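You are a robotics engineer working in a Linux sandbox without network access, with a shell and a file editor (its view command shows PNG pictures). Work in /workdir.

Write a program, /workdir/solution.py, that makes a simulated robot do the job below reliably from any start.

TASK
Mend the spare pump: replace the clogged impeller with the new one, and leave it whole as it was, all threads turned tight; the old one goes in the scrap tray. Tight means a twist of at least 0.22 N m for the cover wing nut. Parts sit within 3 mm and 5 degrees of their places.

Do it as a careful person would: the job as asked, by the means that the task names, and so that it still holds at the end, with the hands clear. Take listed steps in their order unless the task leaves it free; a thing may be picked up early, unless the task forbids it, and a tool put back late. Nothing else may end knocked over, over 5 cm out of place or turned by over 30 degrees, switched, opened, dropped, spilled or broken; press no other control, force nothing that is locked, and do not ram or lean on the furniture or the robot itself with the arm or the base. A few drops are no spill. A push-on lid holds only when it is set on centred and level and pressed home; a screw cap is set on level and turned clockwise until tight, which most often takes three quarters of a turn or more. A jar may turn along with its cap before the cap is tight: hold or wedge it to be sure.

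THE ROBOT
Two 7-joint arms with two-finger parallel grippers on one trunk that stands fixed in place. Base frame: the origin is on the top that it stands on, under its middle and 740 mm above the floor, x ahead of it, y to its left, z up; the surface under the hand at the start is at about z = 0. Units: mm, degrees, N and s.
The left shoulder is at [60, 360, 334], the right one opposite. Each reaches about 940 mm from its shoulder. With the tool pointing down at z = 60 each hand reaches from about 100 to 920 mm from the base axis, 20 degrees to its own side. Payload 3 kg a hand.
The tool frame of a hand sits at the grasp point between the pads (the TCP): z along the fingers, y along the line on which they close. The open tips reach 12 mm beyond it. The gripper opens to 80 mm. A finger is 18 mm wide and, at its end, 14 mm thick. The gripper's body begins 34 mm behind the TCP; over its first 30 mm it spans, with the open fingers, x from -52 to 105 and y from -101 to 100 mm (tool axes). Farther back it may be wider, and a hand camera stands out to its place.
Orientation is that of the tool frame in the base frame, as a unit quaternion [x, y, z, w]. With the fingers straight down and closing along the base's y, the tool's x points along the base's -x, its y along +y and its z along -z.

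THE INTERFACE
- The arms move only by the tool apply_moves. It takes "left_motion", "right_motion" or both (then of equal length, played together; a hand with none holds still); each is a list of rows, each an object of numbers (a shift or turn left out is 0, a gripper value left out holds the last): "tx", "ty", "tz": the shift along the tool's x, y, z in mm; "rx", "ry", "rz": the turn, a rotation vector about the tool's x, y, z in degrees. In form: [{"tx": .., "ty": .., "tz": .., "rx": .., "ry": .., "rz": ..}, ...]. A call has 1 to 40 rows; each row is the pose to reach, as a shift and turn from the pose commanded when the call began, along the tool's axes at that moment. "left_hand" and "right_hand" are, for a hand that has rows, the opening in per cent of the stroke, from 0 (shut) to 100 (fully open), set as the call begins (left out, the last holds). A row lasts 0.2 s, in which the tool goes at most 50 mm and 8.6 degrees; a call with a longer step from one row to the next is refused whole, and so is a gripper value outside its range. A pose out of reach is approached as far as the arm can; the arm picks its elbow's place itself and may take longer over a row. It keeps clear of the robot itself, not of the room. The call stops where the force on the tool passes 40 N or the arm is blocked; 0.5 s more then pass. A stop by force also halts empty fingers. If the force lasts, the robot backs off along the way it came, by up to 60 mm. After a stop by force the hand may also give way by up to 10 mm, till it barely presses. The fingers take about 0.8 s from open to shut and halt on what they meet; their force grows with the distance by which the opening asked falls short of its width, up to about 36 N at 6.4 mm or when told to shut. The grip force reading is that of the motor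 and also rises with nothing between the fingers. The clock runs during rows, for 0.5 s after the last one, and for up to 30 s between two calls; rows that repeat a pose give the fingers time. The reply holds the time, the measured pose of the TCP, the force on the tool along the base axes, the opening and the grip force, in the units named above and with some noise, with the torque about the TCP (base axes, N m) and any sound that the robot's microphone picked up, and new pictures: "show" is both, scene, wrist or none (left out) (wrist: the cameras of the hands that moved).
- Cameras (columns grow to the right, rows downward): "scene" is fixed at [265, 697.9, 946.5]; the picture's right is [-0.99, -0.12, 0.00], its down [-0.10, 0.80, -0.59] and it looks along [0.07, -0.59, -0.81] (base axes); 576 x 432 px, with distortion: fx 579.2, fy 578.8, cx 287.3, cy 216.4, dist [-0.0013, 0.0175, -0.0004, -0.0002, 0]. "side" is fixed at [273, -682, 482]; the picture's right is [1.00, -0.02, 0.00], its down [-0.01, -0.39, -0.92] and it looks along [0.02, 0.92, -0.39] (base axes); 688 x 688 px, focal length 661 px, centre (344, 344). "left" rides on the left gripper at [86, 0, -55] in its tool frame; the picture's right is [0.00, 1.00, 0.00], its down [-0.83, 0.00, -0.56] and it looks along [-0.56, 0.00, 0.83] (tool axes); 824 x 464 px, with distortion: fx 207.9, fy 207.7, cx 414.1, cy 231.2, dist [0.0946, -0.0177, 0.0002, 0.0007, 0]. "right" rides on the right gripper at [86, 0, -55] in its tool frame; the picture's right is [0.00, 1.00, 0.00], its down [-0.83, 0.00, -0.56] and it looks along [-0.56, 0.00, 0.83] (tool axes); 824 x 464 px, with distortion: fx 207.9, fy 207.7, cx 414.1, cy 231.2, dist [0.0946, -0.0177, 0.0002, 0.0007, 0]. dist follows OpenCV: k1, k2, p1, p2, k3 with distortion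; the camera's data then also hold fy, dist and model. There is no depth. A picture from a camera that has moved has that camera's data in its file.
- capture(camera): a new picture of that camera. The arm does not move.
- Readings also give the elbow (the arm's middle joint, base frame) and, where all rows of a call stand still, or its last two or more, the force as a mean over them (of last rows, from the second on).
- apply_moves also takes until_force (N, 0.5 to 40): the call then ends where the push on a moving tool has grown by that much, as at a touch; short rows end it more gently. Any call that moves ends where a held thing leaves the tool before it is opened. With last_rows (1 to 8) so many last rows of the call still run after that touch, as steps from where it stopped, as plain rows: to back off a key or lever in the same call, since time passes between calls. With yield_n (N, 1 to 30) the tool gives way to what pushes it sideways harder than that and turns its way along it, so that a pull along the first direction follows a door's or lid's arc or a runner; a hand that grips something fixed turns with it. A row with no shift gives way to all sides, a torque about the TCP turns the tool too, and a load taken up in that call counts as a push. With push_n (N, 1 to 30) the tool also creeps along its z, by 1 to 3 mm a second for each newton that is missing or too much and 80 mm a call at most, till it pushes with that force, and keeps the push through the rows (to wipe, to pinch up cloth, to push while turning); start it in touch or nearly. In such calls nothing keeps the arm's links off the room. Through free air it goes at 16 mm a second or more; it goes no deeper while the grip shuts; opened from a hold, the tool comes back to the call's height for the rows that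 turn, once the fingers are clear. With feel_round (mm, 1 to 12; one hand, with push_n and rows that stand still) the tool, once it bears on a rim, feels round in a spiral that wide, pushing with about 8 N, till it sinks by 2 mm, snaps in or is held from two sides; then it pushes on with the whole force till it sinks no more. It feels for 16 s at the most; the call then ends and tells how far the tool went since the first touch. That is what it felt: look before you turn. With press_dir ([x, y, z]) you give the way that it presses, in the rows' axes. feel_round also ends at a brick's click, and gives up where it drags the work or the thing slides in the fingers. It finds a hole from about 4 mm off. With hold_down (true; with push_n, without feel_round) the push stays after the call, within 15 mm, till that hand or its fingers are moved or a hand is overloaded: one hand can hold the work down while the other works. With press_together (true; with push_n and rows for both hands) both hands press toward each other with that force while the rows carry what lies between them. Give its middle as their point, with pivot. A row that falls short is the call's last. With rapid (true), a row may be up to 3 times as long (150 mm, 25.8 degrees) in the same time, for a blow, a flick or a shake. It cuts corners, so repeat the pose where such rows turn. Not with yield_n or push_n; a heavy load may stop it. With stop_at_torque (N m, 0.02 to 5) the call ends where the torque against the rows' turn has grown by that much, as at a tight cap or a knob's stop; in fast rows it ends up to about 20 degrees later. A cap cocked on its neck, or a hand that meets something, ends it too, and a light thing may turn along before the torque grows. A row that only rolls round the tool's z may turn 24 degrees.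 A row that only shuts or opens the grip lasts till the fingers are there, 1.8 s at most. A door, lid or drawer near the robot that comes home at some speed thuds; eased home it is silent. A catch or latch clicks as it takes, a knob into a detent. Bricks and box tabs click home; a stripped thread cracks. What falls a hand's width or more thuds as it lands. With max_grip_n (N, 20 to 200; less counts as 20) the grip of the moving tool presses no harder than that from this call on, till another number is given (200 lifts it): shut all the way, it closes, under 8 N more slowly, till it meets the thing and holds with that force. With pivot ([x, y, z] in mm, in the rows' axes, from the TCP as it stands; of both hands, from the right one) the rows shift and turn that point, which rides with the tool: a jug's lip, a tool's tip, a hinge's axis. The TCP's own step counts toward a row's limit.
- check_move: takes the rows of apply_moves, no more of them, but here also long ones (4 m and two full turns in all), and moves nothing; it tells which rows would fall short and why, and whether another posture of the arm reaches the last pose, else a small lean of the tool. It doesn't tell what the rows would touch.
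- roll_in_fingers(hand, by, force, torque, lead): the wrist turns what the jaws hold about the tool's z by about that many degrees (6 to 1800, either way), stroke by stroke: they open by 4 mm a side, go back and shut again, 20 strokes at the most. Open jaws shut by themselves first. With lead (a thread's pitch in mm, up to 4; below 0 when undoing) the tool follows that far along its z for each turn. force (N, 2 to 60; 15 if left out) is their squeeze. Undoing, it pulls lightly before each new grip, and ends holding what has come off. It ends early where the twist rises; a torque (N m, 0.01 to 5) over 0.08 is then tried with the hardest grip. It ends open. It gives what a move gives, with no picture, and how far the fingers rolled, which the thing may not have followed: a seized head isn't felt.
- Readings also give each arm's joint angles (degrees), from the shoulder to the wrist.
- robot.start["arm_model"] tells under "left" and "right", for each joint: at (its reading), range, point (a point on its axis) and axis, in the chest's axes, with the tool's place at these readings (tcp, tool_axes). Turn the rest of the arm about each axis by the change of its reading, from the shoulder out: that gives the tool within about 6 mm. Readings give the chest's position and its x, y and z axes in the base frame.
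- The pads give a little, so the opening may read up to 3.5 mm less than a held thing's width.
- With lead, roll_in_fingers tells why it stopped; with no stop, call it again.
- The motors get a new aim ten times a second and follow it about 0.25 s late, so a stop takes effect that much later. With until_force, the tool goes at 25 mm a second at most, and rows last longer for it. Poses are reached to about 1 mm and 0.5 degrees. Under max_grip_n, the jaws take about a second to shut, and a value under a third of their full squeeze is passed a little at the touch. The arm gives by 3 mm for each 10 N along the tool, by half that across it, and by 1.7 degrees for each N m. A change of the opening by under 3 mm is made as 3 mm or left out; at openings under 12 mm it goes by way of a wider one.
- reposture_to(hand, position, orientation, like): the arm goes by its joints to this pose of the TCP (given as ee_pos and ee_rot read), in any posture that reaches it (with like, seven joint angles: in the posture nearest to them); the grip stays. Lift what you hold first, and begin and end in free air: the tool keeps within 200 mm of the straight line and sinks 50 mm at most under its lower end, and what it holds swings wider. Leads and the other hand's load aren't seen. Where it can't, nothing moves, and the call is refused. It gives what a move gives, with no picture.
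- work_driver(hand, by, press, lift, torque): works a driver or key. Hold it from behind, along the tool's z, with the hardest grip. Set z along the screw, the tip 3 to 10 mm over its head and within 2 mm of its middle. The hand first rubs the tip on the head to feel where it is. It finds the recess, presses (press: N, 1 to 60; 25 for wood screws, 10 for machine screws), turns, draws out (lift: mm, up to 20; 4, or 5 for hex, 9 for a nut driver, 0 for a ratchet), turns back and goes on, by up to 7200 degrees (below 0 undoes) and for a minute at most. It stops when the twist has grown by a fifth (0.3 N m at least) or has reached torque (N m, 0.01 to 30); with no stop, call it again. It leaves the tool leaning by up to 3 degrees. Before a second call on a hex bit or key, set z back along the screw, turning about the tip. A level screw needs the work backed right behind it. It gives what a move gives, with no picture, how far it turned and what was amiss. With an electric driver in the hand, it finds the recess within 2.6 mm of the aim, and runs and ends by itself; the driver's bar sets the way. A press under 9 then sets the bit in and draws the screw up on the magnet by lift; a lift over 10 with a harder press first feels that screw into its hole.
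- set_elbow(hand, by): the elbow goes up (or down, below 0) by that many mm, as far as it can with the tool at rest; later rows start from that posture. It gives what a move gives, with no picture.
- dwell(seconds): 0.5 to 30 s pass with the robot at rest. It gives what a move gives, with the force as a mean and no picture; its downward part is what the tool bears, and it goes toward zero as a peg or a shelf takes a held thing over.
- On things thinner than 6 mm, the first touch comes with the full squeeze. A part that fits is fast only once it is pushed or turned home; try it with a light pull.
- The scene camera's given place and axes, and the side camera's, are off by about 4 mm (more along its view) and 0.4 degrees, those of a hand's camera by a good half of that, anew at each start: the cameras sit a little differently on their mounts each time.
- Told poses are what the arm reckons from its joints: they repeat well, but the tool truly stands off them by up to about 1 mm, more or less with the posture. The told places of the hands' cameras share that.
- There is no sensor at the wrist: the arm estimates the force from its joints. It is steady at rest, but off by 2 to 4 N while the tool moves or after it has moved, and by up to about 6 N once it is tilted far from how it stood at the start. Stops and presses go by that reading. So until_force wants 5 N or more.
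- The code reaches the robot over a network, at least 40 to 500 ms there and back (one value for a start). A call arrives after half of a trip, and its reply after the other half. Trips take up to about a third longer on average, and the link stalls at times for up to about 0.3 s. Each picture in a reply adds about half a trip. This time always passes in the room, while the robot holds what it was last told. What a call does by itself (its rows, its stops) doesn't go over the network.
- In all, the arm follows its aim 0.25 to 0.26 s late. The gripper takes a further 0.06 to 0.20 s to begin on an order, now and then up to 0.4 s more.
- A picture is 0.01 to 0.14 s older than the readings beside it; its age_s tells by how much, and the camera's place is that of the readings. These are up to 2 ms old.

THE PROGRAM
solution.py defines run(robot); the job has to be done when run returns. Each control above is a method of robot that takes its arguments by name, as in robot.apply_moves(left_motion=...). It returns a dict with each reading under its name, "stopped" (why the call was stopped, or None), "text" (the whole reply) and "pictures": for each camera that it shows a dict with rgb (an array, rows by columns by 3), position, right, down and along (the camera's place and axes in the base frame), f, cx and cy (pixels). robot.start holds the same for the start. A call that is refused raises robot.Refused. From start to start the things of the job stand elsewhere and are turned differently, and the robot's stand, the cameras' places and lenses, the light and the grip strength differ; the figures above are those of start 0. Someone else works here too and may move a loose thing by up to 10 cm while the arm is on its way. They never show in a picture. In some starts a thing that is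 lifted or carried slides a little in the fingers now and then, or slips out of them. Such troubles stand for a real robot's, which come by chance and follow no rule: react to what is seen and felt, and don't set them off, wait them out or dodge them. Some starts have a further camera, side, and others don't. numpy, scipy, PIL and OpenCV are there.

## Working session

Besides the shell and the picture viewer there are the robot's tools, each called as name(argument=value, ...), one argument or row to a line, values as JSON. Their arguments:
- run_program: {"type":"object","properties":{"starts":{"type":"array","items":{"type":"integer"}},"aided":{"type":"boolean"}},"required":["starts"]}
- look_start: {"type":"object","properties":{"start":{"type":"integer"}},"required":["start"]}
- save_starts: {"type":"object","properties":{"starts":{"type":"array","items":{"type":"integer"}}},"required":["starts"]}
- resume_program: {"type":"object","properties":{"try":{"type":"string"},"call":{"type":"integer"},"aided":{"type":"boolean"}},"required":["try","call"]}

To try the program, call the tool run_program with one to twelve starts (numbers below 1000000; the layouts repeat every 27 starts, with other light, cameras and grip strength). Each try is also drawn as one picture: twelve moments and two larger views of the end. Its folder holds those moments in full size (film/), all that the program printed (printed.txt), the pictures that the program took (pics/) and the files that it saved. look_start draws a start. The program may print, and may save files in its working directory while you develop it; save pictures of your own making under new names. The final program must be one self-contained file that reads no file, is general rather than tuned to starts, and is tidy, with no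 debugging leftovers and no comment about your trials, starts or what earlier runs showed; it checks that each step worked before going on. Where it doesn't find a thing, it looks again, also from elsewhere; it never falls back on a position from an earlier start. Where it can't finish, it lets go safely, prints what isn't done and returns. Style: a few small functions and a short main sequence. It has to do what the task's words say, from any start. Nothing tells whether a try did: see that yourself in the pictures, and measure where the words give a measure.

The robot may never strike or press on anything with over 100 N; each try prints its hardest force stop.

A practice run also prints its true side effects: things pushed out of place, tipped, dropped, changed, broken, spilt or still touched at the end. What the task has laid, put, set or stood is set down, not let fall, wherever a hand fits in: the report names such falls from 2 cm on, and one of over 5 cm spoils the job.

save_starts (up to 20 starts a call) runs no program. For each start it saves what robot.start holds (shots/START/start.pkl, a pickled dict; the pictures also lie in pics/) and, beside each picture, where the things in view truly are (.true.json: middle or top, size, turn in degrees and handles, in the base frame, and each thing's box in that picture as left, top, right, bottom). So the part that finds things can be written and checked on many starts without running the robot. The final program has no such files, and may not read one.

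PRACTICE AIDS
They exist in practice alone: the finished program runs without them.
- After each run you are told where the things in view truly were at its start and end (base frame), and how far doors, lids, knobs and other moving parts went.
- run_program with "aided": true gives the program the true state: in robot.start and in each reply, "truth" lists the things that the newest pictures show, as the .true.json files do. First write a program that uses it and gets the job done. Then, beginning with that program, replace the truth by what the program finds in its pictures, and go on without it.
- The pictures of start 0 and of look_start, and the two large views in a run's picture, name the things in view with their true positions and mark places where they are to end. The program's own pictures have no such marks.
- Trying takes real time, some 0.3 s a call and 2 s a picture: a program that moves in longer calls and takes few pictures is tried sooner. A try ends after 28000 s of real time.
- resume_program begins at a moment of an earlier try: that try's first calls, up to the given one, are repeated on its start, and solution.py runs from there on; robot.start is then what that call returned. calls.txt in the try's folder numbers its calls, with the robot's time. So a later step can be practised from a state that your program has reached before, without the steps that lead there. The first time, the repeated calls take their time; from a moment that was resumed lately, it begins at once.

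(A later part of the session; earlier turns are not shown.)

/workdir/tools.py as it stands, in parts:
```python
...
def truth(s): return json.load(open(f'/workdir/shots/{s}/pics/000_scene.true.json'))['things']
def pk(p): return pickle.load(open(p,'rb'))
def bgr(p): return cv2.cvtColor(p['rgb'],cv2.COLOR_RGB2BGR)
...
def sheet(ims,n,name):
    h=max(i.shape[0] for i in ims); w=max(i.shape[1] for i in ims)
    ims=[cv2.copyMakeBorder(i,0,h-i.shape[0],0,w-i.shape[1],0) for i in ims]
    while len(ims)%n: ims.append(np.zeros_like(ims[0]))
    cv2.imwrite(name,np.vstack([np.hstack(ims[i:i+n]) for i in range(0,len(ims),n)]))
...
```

```bash
cd /workdir && ls && cat dev/vis.py && cat dev/shapes.py
```

```text
dev
pics
runs
shots
show.sh
solution.py
start0
t1.py
t2.py
t3.py
t4.py
t5.py
tools.py
v
vt.py
import cv2
import numpy as np
from scipy.optimize import least_squares
from scipy.spatial.transform import Rotation as Rot


def turn(yaw):
    return Rot.from_euler('z', yaw, degrees=True).as_matrix()


class Tube:
    """Upright cylinder, hollow if it has a bore."""

    def __init__(self, radius, z0, z1, bore=0.0, at=(0, 0), sharp=True):
        self.radius, self.z0, self.z1, self.bore, self.sharp = radius, z0, z1, bore, sharp
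        self.at = np.array([*at, 0.0])

    def holds(self, points, margin=0.0):
        r = np.hypot(points[..., 0] - self.at[0], points[..., 1] - self.at[1])
        return ((r < self.radius + margin) & (r >= self.bore - margin * (self.bore > 0))
                & (points[..., 2] > self.z0 - margin) & (points[..., 2] < self.z1 + margin))

    def edges(self, eye):
        lines = []
        for r, z in ((self.radius, self.z0), (self.radius, self.z1), (self.bore, self.z1)):
            if r:
                a = np.linspace(0, 2 * np.pi, int(np.clip(3 * r, 20, 90)))
                lines.append(self.at + np.c_[r * np.cos(a), r * np.sin(a), np.full(len(a), z)])
        d = eye - self.at
        spread = np.arccos(min(1, self.radius / np.hypot(d[0], d[1])))
        for a in np.arctan2(d[1], d[0]) + np.array([-spread, spread]):
            foot = self.at + [self.radius * np.cos(a), self.radius * np.sin(a), self.z0]
            lines.append(line(foot, foot + [0, 0, self.z1 - self.z0]))
        return lines


class Plate:
    """Convex outline (x, z; anticlockwise), thickened along y and turned about the origin."""

    def __init__(self, outline, y, yaw=0, sharp=True):
        self.outline, self.y, self.axes, self.sharp = np.array(outline, float), sorted(y), turn(yaw), sharp
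        sides = np.roll(self.outline, -1, 0) - self.outline
        self.out = sides[:, ::-1] * [1, -1] / np.linalg.norm(sides, axis=1, keepdims=True)

    def holds(self, points, margin=0.0):
        p = points @ self.axes
        inside = (p[..., 1] > self.y[0] - margin) & (p[..., 1] < self.y[1] + margin)
        inside[inside] = (p[inside][:, ::2] @ self.out.T < (self.outline * self.out).sum(1) + margin).all(1)
        return inside

    def edges(self, eye):
        front, back = (np.insert(self.outline, 1, y, axis=1) @ self.axes.T for y in self.y)
        pairs = [*zip(front, back), *zip(front, np.roll(front, 1, 0)), *zip(back, np.roll(back, 1, 0))]
        return [line(a, b) for a, b in pairs]


def box(x, y, z, yaw=0, sharp=True):
    return Plate([(x[0], z[0]), (x[1], z[0]), (x[1], z[1]), (x[0], z[1])], y, yaw, sharp)


def line(a, b):
    length = np.linalg.norm(b - a)
    return np.linspace(a, b, int(np.clip(length / 2, 1, 25)) + 1)


class Thing:
    def __init__(self, shape, pos, yaw=0.0):
        self.shape, self.pos, self.yaw = shape, np.array(pos, float), yaw

    def holds(self, points, margin=0.0):
        local = (points - self.pos) @ turn(self.yaw)
        return np.any([s.holds(local, margin) for s in self.shape], 0)

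    def edges(self, view, others=()):
        """Middles and directions of the pieces of edge that the view can see, in the thing's frame."""
        eye = (view.eye - self.pos) @ turn(self.yaw)
        points, ways = [], []
        for solid in self.shape:
            for curve in solid.edges(eye) if solid.sharp else ():
                middle, way = (curve[1:] + curve[:-1]) / 2, np.diff(curve, axis=0)
                free = ~np.any([np.zeros(len(middle), bool)] + [s.holds(middle, 0.3) for s in self.shape if s is not solid], 0)
                points.append(middle[free])
                ways.append(way[free] / np.linalg.norm(way[free], axis=1, keepdims=True))
        points, ways = np.vstack(points), np.vstack(ways)
        world = points @ turn(self.yaw).T + self.pos
        rays = world[:, None] + (view.eye - world)[:, None] * (np.linspace(0.06, 0.9, 50) ** 2)[:, None]
        hidden = self.holds(rays, -0.25)
        for other in (view.hand, *others):
            hidden |= other.holds(rays, 1.0)
        keep = ~hidden.any(1) & view.sees(world)
        return points[keep], ways[keep]


def hand_shape(gap):
    """The hand round its TCP, with the camera toward -x."""
    g = gap / 2
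    fingers = [box((-10, 10), (s * (g + a), s * (g + b)), z) for s in (1, -1)
               for a, b, z in ((0, 15, (-12, 8)), (0, 22, (8, 18)), (4, 29, (18, 34)))]
    return fingers + [box((-32, 32), (-102, 102), (34, 200))]


class View:
    def __init__(self, picture, tcp, yaw, gap, mount):
        self.picture, self.mount = picture, mount
        self.hand = Thing(hand_shape(gap), tcp, yaw)
        self.told = np.array([picture[k] for k in ('right', 'down', 'along')])
        self.image = cv2.GaussianBlur(picture['rgb'].astype(np.float32) / 255, (0, 0), 0.6)

    @property
    def eye(self):
        return self.picture['position'] + self.mount[:3] @ self.told

    def local(self, points):
        return (points - self.eye) @ (Rot.from_rotvec(self.mount[3:], degrees=True).as_matrix() @ self.told).T

    def project(self, points):
        p, c = self.local(points), self.picture
        x, y = (p[..., k] / np.maximum(p[..., 2], 1) for k in (0, 1))
        k1, k2, p1, p2, k3 = c['dist']
        r2 = np.minimum(x * x + y * y, 4.5)
        gain = 1 + r2 * (k1 + r2 * (k2 + r2 * k3))
        return np.stack([c['cx'] + c['f'] * (x * gain + 2 * p1 * x * y + p2 * (r2 + 2 * x * x)),
                         c['cy'] + c['fy'] * (y * gain + 2 * p2 * x * y + p1 * (r2 + 2 * y * y))], -1)

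    def sees(self, points):
        uv = self.project(points)
        return ((uv > 4) & (uv < np.array(self.image.shape[1::-1]) - 5)).all(-1) & (self.local(points)[..., 2] > 20)


def sample(image, uv):
    flat = uv.reshape(-1, 2).astype(np.float32)
    padded = np.resize(flat, (-(-len(flat) // 1000), 1000, 2))
    values = cv2.remap(image, padded, None, cv2.INTER_LINEAR)
    return values.reshape(-1, *image.shape[2:])[:len(flat)].reshape(*uv.shape[:-1], *image.shape[2:])


def normals(view, points, ways):
    uv = view.project(points)
    along = view.project(points + 0.5 * ways) - uv
    along /= np.linalg.norm(along, axis=-1, keepdims=True) + 1e-9
    return uv, along[..., ::-1] * [1, -1]


def match(view, points, ways, reach):
    """For each piece of edge: where the picture has an edge near it, across which way, and how clear."""
    uv, normal = normals(view, points, ways)
    steps = np.arange(-2 * reach - 1.5, 2 * reach + 1.6, 0.5)
    strip = uv[:, None] + steps[:, None] * normal[:, None]
    side = normal[:, None, ::-1] * [1, -1]
    profile = sum(sample(view.image, strip + k * side) for k in (-1, 0, 1)) / 3
    slope = np.linalg.norm(profile[:, 2:] - profile[:, :-2], axis=-1)
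    left, mid, right = slope[:, :-2], slope[:, 1:-1], slope[:, 2:]
    merit = np.sqrt(mid) * ((mid >= left) & (mid > right)) * np.exp(-0.5 * (steps[2:-2] / reach) ** 2)
    pick = np.arange(len(uv)), merit.argmax(1)
    bend = np.minimum(left[pick] - 2 * mid[pick] + right[pick], -1e-6)
    offset = steps[2:-2][pick[1]] + 0.25 * np.clip((left[pick] - right[pick]) / bend, -1, 1)
    clear = np.clip((mid[pick] / np.sqrt(profile.mean((1, 2))) - 0.012) / 0.04, 0, 1) * (merit[pick] > 0)
    return uv + offset[:, None] * normal, normal, clear


def fit(thing, views, others=(), reaches=(3, 2, 1.2, 1), slack=(20, 20, 0.01, 20), mount=False):
    """Moves the thing till its edges lie on those in the views; returns the share of them that do."""
    start = np.r_[thing.pos, thing.yaw, views[0].mount if mount else []]
    prior = np.r_[start[:4], np.zeros(6 * mount)]
    sigma = np.r_[slack, [2.5, 2.5, 5] * mount, [0.25] * 3 * mount]

    def place(x):
        thing.pos, thing.yaw = x[:3].copy(), x[3]
        if mount:
            views[0].mount[:] = x[4:]
        return turn(thing.yaw).T

    def misses(x):
        axes = place(x)
        return np.concatenate([((v.project(p @ axes + thing.pos) - uv) * n).sum(1) for v, p, uv, n, _ in found])

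    x = start
    for reach in reaches:
        axes, found = place(x), []
        for view in views:
            points, ways = thing.edges(view, others)
            if len(points):
                found.append((view, points, *match(view, points @ axes + thing.pos, ways @ axes, reach)))
        if not found:
            return 0.0
        clear = np.concatenate([f[4] for f in found])
        for scale in (1.0, 0.5, 0.5):
            weight = np.sqrt(clear / (1 + (misses(x) / (scale * reach)) ** 2))
            residual = lambda y: np.r_[weight * misses(y), (y - prior) / sigma]
            r = residual(x)
            jacobian = np.array([(residual(x + 0.01 * e) - r) / 0.01 for e in np.eye(len(x))]).T
            x = x - np.linalg.lstsq(jacobian, r, rcond=None)[0]
    thing.debug = found, misses(x)
    return float(np.mean(clear * (np.abs(misses(x)) < 1.0)))
D = dict(R=55.75, top=94, neck=18.9, bore=14.2, ntop=131, lw=11.9, le=81.4, lb=71, px=73.8, py=73.8, pt=7, hb=55, rim=86, inner=42.7, stud=3.9, st=104.1, sy=68, sh=4.9, sht=104.3, bw=11.1, bl=78.5,
         nr=8.4, nh=10.7, nb=4.1, wt=1.9, w1=19.1, w2=13.4, w3=18.3, w4=17.1, w5=22, w6=11, w0=0,
         cr=10.4, ch=15.6, ir=35.9, it=3, ih=10.9, ib=5.3, itop=29.9, bt=1.25, bh=11.6, be=34.9, bo=-4.1)
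def body(D=D):
    return [box((-D['bw'], D['bw']), (s * 50, s * D['bl']), (D['lb'], D['rim'])) for s in (1, -1)] + [
        Tube(D['R'], D['hb'], D['rim'], D['inner']), Tube(50, 4, 66, sharp=False), box((-D['px'], D['px']), (-D['py'], D['py']), (0, D['pt'])),
        box((50, 105), (-15, 15), (57, 87), sharp=False), box((-72, -45), (-24, 24), (15, 50), sharp=False),
        Tube(D['stud'], D['rim'], D['st'], at=(0, D['sy'])), Tube(D['stud'], D['rim'], D['st'], at=(0, -D['sy'])), Tube(D['sh'], 66, D['sht'])]
def cover(z=0, D=D):
    z -= 80
    return [Tube(D['R'], z + D['rim'], z + D['top']), Tube(D['neck'], z + D['top'], z + D['ntop'], D['bore'])] + [box((-D['lw'], D['lw']), (s * 50, s * D['le']), (z + D['rim'], z + D['top'])) for s in (1, -1)]
def nut(D=D):
    return [Tube(D['nr'], 0, D['nh'], D['nb'])] + [Plate([(6.5, D['w0']), (8, D['w0']), (D['w1'], D['w2']), (D['w1'], D['w3']), (D['w4'], D['w5']), (D['w6'], D['w5']), (6.5, 11)], (-D['wt'], D['wt']), a) for a in (0, 180)]
def cap(D=D): return [Tube(D['cr'], 0, D['ch'])]
def impeller(D=D):
    return [Tube(D['ir'], 0, D['it']), Tube(D['ih'], D['it'], D['itop'], D['ib'])] + [box((10, D['be']), (D['bo']-D['bt'], D['bo']+D['bt']), (D['it'], D['bh']), a) for a in range(0, 360, 60)]
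```

```bash
cd /workdir && cat dev/lib0.py && cat dev/e14.py && cat tools.py && cat vt.py 2>/dev/null || cat dev/vt.py; cat show.sh; ls dev runs
```

```text
import numpy as np, cv2, pickle, time
from scipy.spatial.transform import Rotation as Rot
KEYS = ('tx', 'ty', 'tz', 'rx', 'ry', 'rz')
np.set_printoptions(suppress=True)
def down(yaw=0.0, lean=0.0):
    """tool pointing down; yaw 0: camera on the robot's side, looking ahead"""
    return (Rot.from_euler('z', yaw, degrees=True) * Rot.from_euler('y', 180 - lean, degrees=True))

class Arm:
    def __init__(s, robot, side):
        s.r, s.side = robot, side
        s.st = robot.start
        if s.side + '_ee_pos' not in s.st: s.st = robot.dwell(seconds=0.5)
        s.sync()
    def sync(s): s.cp, s.cr = s.pos, s.rot
    @property
    def pos(s): return np.array(s.st[s.side + '_ee_pos'], float)
    @property
    def rot(s): return Rot.from_quat(s.st[s.side + '_ee_rot'])
    @property
    def gap(s): return s.st[s.side + '_finger_gap']
    @property
    def yaw(s):
        x = s.cr.apply([-1, 0, 0]); return np.degrees(np.arctan2(x[1], x[0]))
    def log(s, tag='', q=False):
        g = lambda k: s.st[s.side + '_' + k]
        e = (s.rot * down().inv()).as_euler('xyz', degrees=True).round(1)
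        print(f"{tag:8s} t={s.st['time_s']:.1f} p={g('ee_pos')} d={(s.pos-s.cp).round(1)} e={e} F={g('force')} M={g('moment')} gap={g('finger_gap')} gf={g('gripper_force')} q7={g('joint angles') if q else g('joint angles')[6]} {s.st['stopped'] or ''}")
        extra = [l for l in s.st['text'].split('\n') if l and not l.startswith(('left_', 'right_', 'chest', 'time_s', 'right joints allow', 'left joints allow'))]
        if extra: print('      ', extra)
    def rows(s, rows, hand=None, tag='', **kw):
        a = {s.side + '_motion': [dict(zip(KEYS, map(float, r))) for r in rows]}
        if hand is not None: a[s.side + '_hand'] = float(np.clip(hand / 0.8, 0, 100))
        s.st = s.r.apply_moves(**a, **kw)
        s.cp, s.cr = s.cp + s.cr.apply(rows[-1][:3]), s.cr * Rot.from_rotvec(rows[-1][3:], degrees=True)
        s.log(tag)
        if s.st['stopped'] or 'push_n' in kw or 'yield_n' in kw: s.sync()
        return s.st
    def to(s, pos, rot=None, step=40, turn=8, hand=None, hold=0, tag='to', **kw):
        p0, r0 = s.cp, s.cr
        rot = r0 if rot is None else rot
        d = r0.inv().apply(np.asarray(pos, float) - p0)
        rv = (r0.inv() * rot).as_rotvec(degrees=True)
        n = int(max(1, np.ceil(np.linalg.norm(d) / step), np.ceil(np.linalg.norm(rv) / turn)))
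        n = min(n, 40 - hold)
        return s.rows([np.r_[d, rv] * min(1, k / n) for k in range(1, n + 1 + hold)], hand, tag, **kw)
    def fine(s, pos, rot=None, n=2):
        rot = s.cr if rot is None else rot
        s.to(pos, rot, hold=2)
        for i in range(n):
            s.sync(); s.to(pos, rot, hold=2, tag='fine')
        s.cp, s.cr = np.array(pos, float), rot
    def roll(s, deg, dz=0, turn=22, hand=None, **kw):
        n = int(np.ceil(abs(deg) / turn))
        return s.rows([np.array([0, 0, dz, 0, 0, deg]) * k / n for k in range(1, n + 1)], hand, 'roll', **kw)
    def grip(s, gap, n=1, **kw):
        return s.rows([np.zeros(6)] * n, gap, 'grip', **kw)
    def call(s, name, **kw):
        s.st = getattr(s.r, name)(**kw); s.log(name); s.sync()
    def look(s, name=None, cam=None):
        r = s.r.capture(camera=cam or s.side)
        p = r['pictures'][cam or s.side]
        if name:
            pickle.dump(dict(p, ee_pos=s.st[s.side+'_ee_pos'], ee_rot=s.st[s.side+'_ee_rot'], truth=r.get('truth')), open(name + '.pkl', 'wb'))
        s.truth = r.get('truth')
        return p
    def tell(s, *names):
        for t in s.truth:
            if any(n in t['name'] for n in names): print('   TRUTH', {k: v for k, v in t.items() if k not in ('box', 'size')})
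def find(robot, name):
    return [t for t in robot.start['truth'] if t['name'] == name]
def fk(robot, side, q, start=None):
    st = start or robot.start
    m = st['arm_model'][side]
    p, R = np.array(m['tcp'], float), Rot.from_matrix(np.array(m['tool_axes']).T)
    for k in range(6, -1, -1):
        T = Rot.from_rotvec(np.array(m['axis'][k]) * (q[k] - m['at'][k]), degrees=True)
        p, R = T.apply(p - m['point'][k]) + m['point'][k], T * R
    return p + st['chest position'], R
import re
def chk(a, poses):
    rows = [dict(zip(KEYS, map(float, np.r_[a.cr.inv().apply(np.array(p) - a.cp), (a.cr.inv() * R).as_rotvec(degrees=True)]))) for p, R in poses]
    t = a.r.check_move(**{a.side + '_motion': rows})['text']
    if 'every row' in t: return 'ok'
    m = re.search(r'\(row (\d+): (.*?); short by ([\d.]+) mm and ([\d.]+)', t)
    why = m.group(2); why = 'B' if 'body' in why else 'O' if 'other' in why else 'J' if 'joint' in why else why
    return f'{why}{m.group(1)}:{float(m.group(3)):.0f}/{float(m.group(4)):.0f}'
def orbit(ang, d, a=9., b=14.):
    """tool-plane place of the shut fingers' middle (axes: ahead, left of a tool at yaw 0) when they lie at bearing ang"""
    c, s = np.cos(np.radians(ang)), np.sin(np.radians(ang))
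    lo, hi = 0., 60.
    for _ in range(30):
        r = (lo + hi) / 2
        if np.hypot(max(abs(r * c) - a, 0), max(abs(r * s) - b, 0)) < d: lo = r
        else: hi = r
    return np.array([r * c, r * s, 0])
def crank(a, centre, ang0, deg, z0, d=10, step=30, **kw):
    """circle from bearing ang0 (base frame) by deg (ccw +)"""
    yaw = a.yaw; Rz = Rot.from_euler('z', yaw, degrees=True)
    n = int(np.ceil(abs(deg) / step)); rows = []
    for k in range(1, n + 1):
        p = np.r_[centre[:2], z0 + deg * k / n / 360 * 1.25] + Rz.apply(orbit(ang0 + deg * k / n - yaw, d))
        rows.append(np.r_[a.cr.inv().apply(p - a.cp), 0, 0, 0])
    return a.rows(rows, tag='crank', **kw)
def at_orbit(a, centre, ang, z, d=10):
    return np.r_[centre[:2], z] + Rot.from_euler('z', a.yaw, degrees=True).apply(orbit(ang - a.yaw, d))
def thing(a, name, near):
    return min([t for t in a.truth if name in t['name']], key=lambda t: np.linalg.norm(np.array(t['centre'][:2]) - near[:2]))
def fold(yaw, ref): return (yaw - ref + 90) % 180 - 90 + ref
def setdown(a, xy, z, gap, rot=None):
    a.to([*xy, a.cp[2]], rot)
    a.to([*xy, z + 6], hold=1)
    a.to([*xy, z - 4], step=2, until_force=5)
    a.grip(gap)
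    a.to([*xy, z + 60])
def run(robot):
    L, R = Arm(robot, 'left'), Arm(robot, 'right')
    for a, s in ((L, 1), (R, -1)):
        a.to([a.cp[0], a.cp[1], 400])
    first = (L, 1, R, -1) if L.cp[1] > -R.cp[1] else (R, -1, L, 1)
    for a, s in (first[2:], first[:2]):
        a.to([300, 230 * s, 400], down(-90 * s))
    L.look('sL'); T = {t['name']: t for t in L.truth}
    R.look('sR'); T.update({t['name']: t for t in R.truth})
    R.look('scene', 'scene')
    c = np.array(T['pump cover']['centre'])
    a, b, s = (R, L, 1) if c[1] > 0 else (L, R, -1)
    q = [-125, 15, 0, 105, 0, 60, 0]
    p, Rq = fk(robot, b.side, q)
    b.call('reposture_to', hand=b.side, position=p.tolist(), orientation=Rq.as_quat().tolist(), like=q); b.log('parked', True)
    a.to([c[0] + 60, c[1] - 100 * s, 400], down(20 * s)); a.look('s2')
    a.to([c[0], c[1], 300], down(90 * s)); a.look('s3')
    for k, y in enumerate((90, 170, 90, 10)):
        a.to([c[0], c[1], 175], down(y * s), hold=1)
        if k != 2: a.look('c%d' % k)
    a.to([c[0], c[1], 220], down(90 * s))
    def scan(p, yaws, z=220):
        out = []
        for y in yaws:
            mid = (y + 90 * s) / 2
            out.append(f'{y * s}:' + chk(a, [([p[0], p[1], z], down(mid)), ([p[0], p[1], z], down(y)), (p, down(y))]))
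        return ' '.join(out)
    i = T['new impeller']['centre']
    print('SCAN pump', c, 'imp', i, scan([i[0], i[1], 29], np.arange(-60, 270, 20) * s))
    print('SCAN far', scan([c[0], c[1] + 68 * s, 108], np.arange(0, 230, 15) * s))
    a.to([i[0] + 30, i[1], 260]); a.look('i0')
import pickle, json, numpy as np, cv2, glob, os
def load(s): return pickle.load(open(f'/workdir/shots/{s}/start.pkl','rb'))
def truth(s): return json.load(open(f'/workdir/shots/{s}/pics/000_scene.true.json'))['things']
def pk(p): return pickle.load(open(p,'rb'))
def bgr(p): return cv2.cvtColor(p['rgb'],cv2.COLOR_RGB2BGR)
def crop(p,box=None,k=3,flip=True,gain=1.0):
    im=bgr(p) if isinstance(p,dict) else p
    if box: im=im[box[1]:box[3],box[0]:box[2]]
    im=cv2.resize(im,None,fx=k,fy=k,interpolation=cv2.INTER_CUBIC)
    if gain!=1: im=np.clip(255*(im/255.)**(1/gain),0,255).astype(np.uint8)
    return im[::-1,::-1].copy() if flip else im
def sheet(ims,n,name):
    h=max(i.shape[0] for i in ims); w=max(i.shape[1] for i in ims)
    ims=[cv2.copyMakeBorder(i,0,h-i.shape[0],0,w-i.shape[1],0) for i in ims]
    while len(ims)%n: ims.append(np.zeros_like(ims[0]))
    cv2.imwrite(name,np.vstack([np.hstack(ims[i:i+n]) for i in range(0,len(ims),n)]))
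def proj(p,X):
    X=np.asarray(X,float); d=X-p['position']
    z=d@p['along']; x=d@p['right']/z; y=d@p['down']/z
    k1,k2,p1,p2,k3=p.get('dist',[0]*5); r2=x*x+y*y; g=1+k1*r2+k2*r2**2+k3*r2**3
    return np.stack([p['cx']+p['f']*(x*g+2*p1*x*y+p2*(r2+2*x*x)),p['cy']+p.get('fy',p['f'])*(y*g+p1*(r2+2*y*y)+2*p2*x*y)],-1)
def ortho(p,c,z,half,res=0.2,grid=10,gain=1.4,ax=((0,-1,0),(-1,0,0))):
    s=np.arange(-half,half+res/2,res); U,V=np.meshgrid(s,s)
    X=np.r_[c[:2],z]+U[...,None]*np.array(ax[0])+V[...,None]*np.array(ax[1])
    uv=proj(p,X).astype(np.float32)
    im=cv2.remap(bgr(p),uv[...,0],uv[...,1],cv2.INTER_CUBIC)
    im=np.clip(255*(im/255.)**(1/gain),0,255).astype(np.uint8)
    if grid:
        o=im.copy()
        for g in np.arange(-(half//grid)*grid,half+1,grid):
            k=int(round((g+half)/res)); col=(0,255,255) if g==0 else (255,255,255)
            cv2.line(o,(k,0),(k,len(s)),col,1); cv2.line(o,(0,k),(len(s),k),col,1)
        im=cv2.addWeighted(im,.7,o,.3,0)
    return im
from tools import *
exec(open('/workdir/dev/vis.py').read()); exec(open('/workdir/dev/shapes.py').read())
np.set_printoptions(suppress=True, precision=2, linewidth=200)
def hyaw(q):
    x = Rot.from_quat(q).apply([-1, 0, 0]); return np.degrees(np.arctan2(x[1], x[0]))
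def view(f, mount, gap=80):
    p = pk(f); return View(p, p['ee_pos'], hyaw(p['ee_rot']), p.get('gap', gap), mount)
def tr(v, name): return [t for t in v.picture['truth'] if t['name'] == name]
def overlay(v, things, k=4, box=None, pad=15, gain=1.4, size=None):
    pts = []
    for t in things:
        p, w = t.edges(v, [o for o in things if o is not t]); pts.append(v.project(p @ turn(t.yaw).T + t.pos))
    pts = np.vstack(pts)
    if box is None: box = np.r_[np.maximum(pts.min(0) - pad, 0), np.minimum(pts.max(0) + pad, [824, 464])].astype(int)
    if size: k = size / max(box[2] - box[0], box[3] - box[1])
    im = crop(v.picture, tuple(box), k, False, gain)
    for u in (pts - box[:2] + 0.5) * k - 0.5: cv2.circle(im, tuple(np.round(u * 16).astype(int)), 20, (255, 0, 255), -1, cv2.LINE_AA, 4)
    return im[::-1, ::-1].copy()
def curves(shape, eye):
    P=[];W=[]
    for s in shape:
        for c in (s.edges(eye) if s.sharp else ()):
            P.append((c[1:]+c[:-1])/2); w=np.diff(c,axis=0); W.append(w/np.linalg.norm(w,axis=1,keepdims=True))
    return np.vstack(P),np.vstack(W)
def dimfit(cases, keys, rounds=4, sig=3):
    """cases: (maker, thing, views, others, slack, mount)"""
    for it in range(rounds):
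        H=np.eye(len(keys))/sig**2; g=np.zeros(len(keys)); qs=[]
        for maker,t,V,others,slack,mount in cases:
            t.shape=maker(D)
            qs.append(fit(t,V,others,reaches=(2,1.2,1),slack=slack,mount=mount)); found,r=t.debug
            w=np.sqrt(np.concatenate([f[4] for f in found])/(1+(r/0.5)**2)); A=turn(t.yaw).T
            def res(pts): return np.concatenate([((v.project(p@turn(t.yaw).T+t.pos)-uv)*n).sum(1) for (v,_,uv,n,_),p in zip(found,pts)])
            base=[f[1] for f in found]; J=[]
            for k in keys:
                sh=maker(dict(D,**{k:D[k]+1e-3})); pts=[]
                for f in found:
                    eye=(f[0].eye-t.pos)@turn(t.yaw); P0,_=curves(t.shape,eye); P1,_=curves(sh,eye)
                    if len(P0)!=len(P1): P1=2*P0-curves(maker(dict(D,**{k:D[k]-1e-3})),eye)[0] if len(curves(maker(dict(D,**{k:D[k]-1e-3})),eye)[0])==len(P0) else P0
                    idx=np.linalg.norm(f[1][:,None]-P0[None],axis=2).argmin(1); pts.append(f[1]+(P1-P0)[idx])
                J.append((res(pts)-r)/1e-3)
            N=[]; pri=list(slack)
            for k in range(3): t.pos[k]+=1e-3; N.append((res(base)-r)/1e-3); t.pos[k]-=1e-3
            t.yaw+=1e-3; N.append((res(base)-r)/1e-3); t.yaw-=1e-3
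            if mount:
                pri+=[2.5]*3+[.25]*3
                for k in range(6): V[0].mount[k]+=1e-3; N.append((res(base)-r)/1e-3); V[0].mount[k]-=1e-3
            J=np.array(J).T*w[:,None]; N=np.array(N).T*w[:,None]
            K=np.linalg.inv(N.T@N+np.diag(1/np.array(pri)**2))
            H+=J.T@J-J.T@N@K@N.T@J; g+=J.T@(w*r)
        d=-np.linalg.solve(H,g)
        for k,e in zip(keys,d): D[k]+=float(e)
        print(it,round(np.mean(qs),3),{k:round(D[k],2) for k in keys})
#!/bin/bash
# show.sh pattern box k
d=$(ls -d runs/* | tail -1); echo $d
python3 -c "
from tools import *
fs=sorted(glob.glob('$d/${1:-*}.pkl'),key=os.path.getmtime); fs=sorted(fs); print([os.path.basename(f) for f in fs])
sheet([crop(pk(f),(${2:-310,200,520,400}),${3:-2.2},gain=1.5) for f in fs],${4:-4},'v/b.png')"
dev:
e1.py
e10.py
e11.py
e12.py
e13.py
e14.py
e2.py
e3.py
e4.py
e5.py
e6.py
e7.py
e8.py
e9.py
lib0.py
shapes.py
vis.py

runs:
003_start0
004_start0
005_start0
006_start2
006_start25
006_start4
006_start7
007_start7
008_start0
009_start0
010_start0
011_start0
012_start0
013_start0
014_start0
015_start0
016_start0
017_start12
017_start13
017_start14
017_start16
017_start18
017_start20
017_start21
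017_start22
017_start24
017_start25
017_start32
017_start7
```

```bash
cd /workdir && for i in 10 11 12 13; do echo "== e$i"; cat dev/e$i.py; done; cat t5.py; python3 -c "
from tools import *
for t in truth(0): print(t)
"
```

```text
== e10
def run(robot):
    a = Arm(robot, 'right'); c = np.array([245, 82, 0.])
    def nut(name=None):
        a.look(name); t = thing(a, 'nut', c); print('   NUT', t['centre'], t['yaw'], t['tilt'], t['foot_top_z']); return t
    a.to(a.cp - [0, 0, 1.0], hold=1)
    for k in range(2):
        a.roll(85, dz=0.3); nut()
    a.to(a.cp + [0, 0, 2], hold=2); nut()
    a.to(a.cp + [0, 0, 1], hold=2); nut()
    a.to(a.cp - [0, 0, 2], hold=2); nut()
    a.grip(30); a.to([245, 82, 150], down(45)); a.to([245, 82, 150], down(90), hand=0); t = nut('a0')
    ang = t['yaw'] + 90
    a.fine(at_orbit(a, c, ang, 150), None, 1)
    a.fine(at_orbit(a, c, ang, 124), None, 1)
    z = 124
    for k in range(7):
        crank(a, c, ang, -360, z, until_force=8); z -= 1.25; nut('b%d' % k)
        if a.st['stopped']: break
== e11
def run(robot):
    a = Arm(robot, 'right'); c = np.array([245, 82, 0.])
    def nut(name=None):
        a.look(name); t = thing(a, 'nut', c); print('   NUT', t['centre'], t['yaw'], t['tilt'], t['foot_top_z']); return t
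    a.to(a.cp + [2, 2, 0]); a.to(a.cp + [0, 0, 35]); a.to([245, 82, 150], down(171), hand=30); a.look('a0')
    a.fine([245, 82, 108], None, 1); a.grip(0); nut('a1')
    a.grip(0, 3)
    for k in range(22):
        a.rows([[0, 0, 0, 0, 0, 4]] * 3, tag='t%d' % k); nut()
    nut('a2')
== e12
def run(robot):
    a = Arm(robot, 'right'); c = np.array([245, 82, 0.])
    a.cr = down(83)
    def nut(name=None):
        a.look(name); t = thing(a, 'nut', c); print('   NUT', t['centre'], t['yaw'], t['tilt'], t['foot_top_z']); return t
    for k in range(5):
        a.st = robot.dwell(seconds=0.5 if k < 3 else 2); a.log('dwell')
    for k in range(12):
        a.rows([[0, 0, 0, 0, 0, 6]] * 3, tag='t%d %.0f' % (k, a.yaw - 6)); nut()
== e13
def run(robot):
    a = Arm(robot, 'right'); b = Arm(robot, 'left')
    a.to([330, -100, 400]); b.to([330, 330, 400])
    a.to([300, -200, 400]); a.look('s0', 'side')
    a.to([300, -200, 400], down(90), hand=26); a.look('s1', 'side')
    a.to([300, -150, 400], down(0))
    b.to([300, 150, 250], down(-90)); b.to([300, 100, 250], down(-90, 50)); b.look('s2')
    a.to([300, -150, 400], down(90)); b.look('s3')
    b.to([300, 100, 250], down(-90, 80)); b.look('s4')
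    a.to([300, -150, 400], down(0)); b.look('s5')
from vt import *
def stats(v,pts,ref):
    pts=pts[v.sees(pts)]
    if not len(pts): return 'none'
    c=np.log((sample(v.image,v.project(pts))+.02)/(ref+.02)); f=np.c_[c[:,0]-c[:,1],c[:,2]-c[:,1],c[:,1]]
    return ' '.join('%5.2f..%5.2f'%tuple(np.percentile(f[:,k],(8,92))) for k in range(3))
rng=np.random.default_rng(0)
def disc(c,r0,r1,z):
    a=rng.uniform(0,7,300); r=np.sqrt(rng.uniform(r0**2,r1**2,300)); return np.c_[c[0]+r*np.cos(a),c[1]+r*np.sin(a),np.full(300,z)]
out={}
for s in (7,13,14,16,20,22,24,25,32):
    m=np.zeros(6); sg=-1 if s==25 else 1
    v=view(f'runs/017_start{s}/s{"R" if sg>0 else "L"}.pkl',m)
    g=np.stack(np.meshgrid(np.arange(100,500,10),np.arange(-350,350,10),[0]),-1).reshape(-1,3)
    ref=np.median(sample(v.image,v.project(g)),0)
    i0=view(f'runs/017_start{s}/i0.pkl',m); c0=view(f'runs/017_start{s}/c0.pkl',m)
    c=tr(c0,'pump cover')[0]['centre']; i=tr(i0,'new impeller')[0]['centre']; t=tr(v,'scrap')[0]['top']
    for k,x in dict(table=stats(v,disc([380,-250*sg],0,90,0),ref)+'  '+str(ref),table2=stats(c0,disc([c[0],c[1]+220*sg],0,70,0),ref),teal=stats(c0,disc(c,40,52,94),ref),brass=stats(i0,disc(i,12,32,5),ref),brassfar=stats(v,disc(i,12,32,5),ref),red=stats(v,disc(t,0,40,14),ref),
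        nut=stats(c0,disc([c[0],c[1]-68*sg],5.5,7,105),ref),tub=stats(v,disc([c[0]-215,c[1]-320],0,35,70),ref)).items(): out.setdefault(k,[]).append(f'{s:3d} {x}')
for k,v in out.items(): print(k); print('\n'.join(v))
{'name': 'new impeller', 'centre': [138.0, -53.0, 15.0], 'size': [72.0, 69.0, 30.0], 'yaw': -27.0, 'tilt': 0, 'foot_top_z': [0.0, 30.0], 'box': [372, 190, 407, 220]}
{'name': 'pump cover', 'centre': [245.0, 150.0, 106.0], 'size': [164.0, 112.0, 51.0], 'yaw': -90.0, 'tilt': 0, 'foot_top_z': [80.0, 131.0], 'box': [301, 220, 366, 303]}
{'name': 'shaft cap', 'centre': [245.0, 150.0, 105.0], 'size': [21.0, 21.0, 16.0], 'yaw': -90.0, 'tilt': 0, 'foot_top_z': [97.0, 113.0], 'box': [329, 248, 340, 254]}
{'name': 'cover wing nut', 'centre': [245.0, 218.0, 105.0], 'size': [39.0, 17.0, 23.0], 'yaw': -90.0, 'tilt': 0, 'foot_top_z': [94.0, 116.0], 'box': [325, 277, 336, 299]}
{'name': 'cover wing nut', 'centre': [245.0, 82.0, 105.0], 'size': [39.0, 17.0, 23.0], 'yaw': -90.0, 'tilt': 0, 'foot_top_z': [94.0, 116.0], 'box': [331, 212, 342, 232]}
{'name': 'scrap', 'top': [307.0, -58.0, 4.0], 'size': [144.0, 114.0], 'yaw': -76.0}
{'name': 'pump leaflet', 'centre': [567.0, 267.0, 133.0], 'size': [420.0, 193.0, 265.0], 'yaw': -73.0, 'tilt': 0, 'foot_top_z': [0.0, 265.0], 'box': [74, 138, 209, 436]}
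```

```bash
cd /workdir && python3 -c "
from tools import *
ims=[]
for s in (7,16,25):
    ims+= [bgr(pk(f'runs/017_start{s}/sL.pkl')), bgr(pk(f'runs/017_start{s}/sR.pkl'))]
sheet(ims,2,'v/a.png')"
```

```text
(no output)
```

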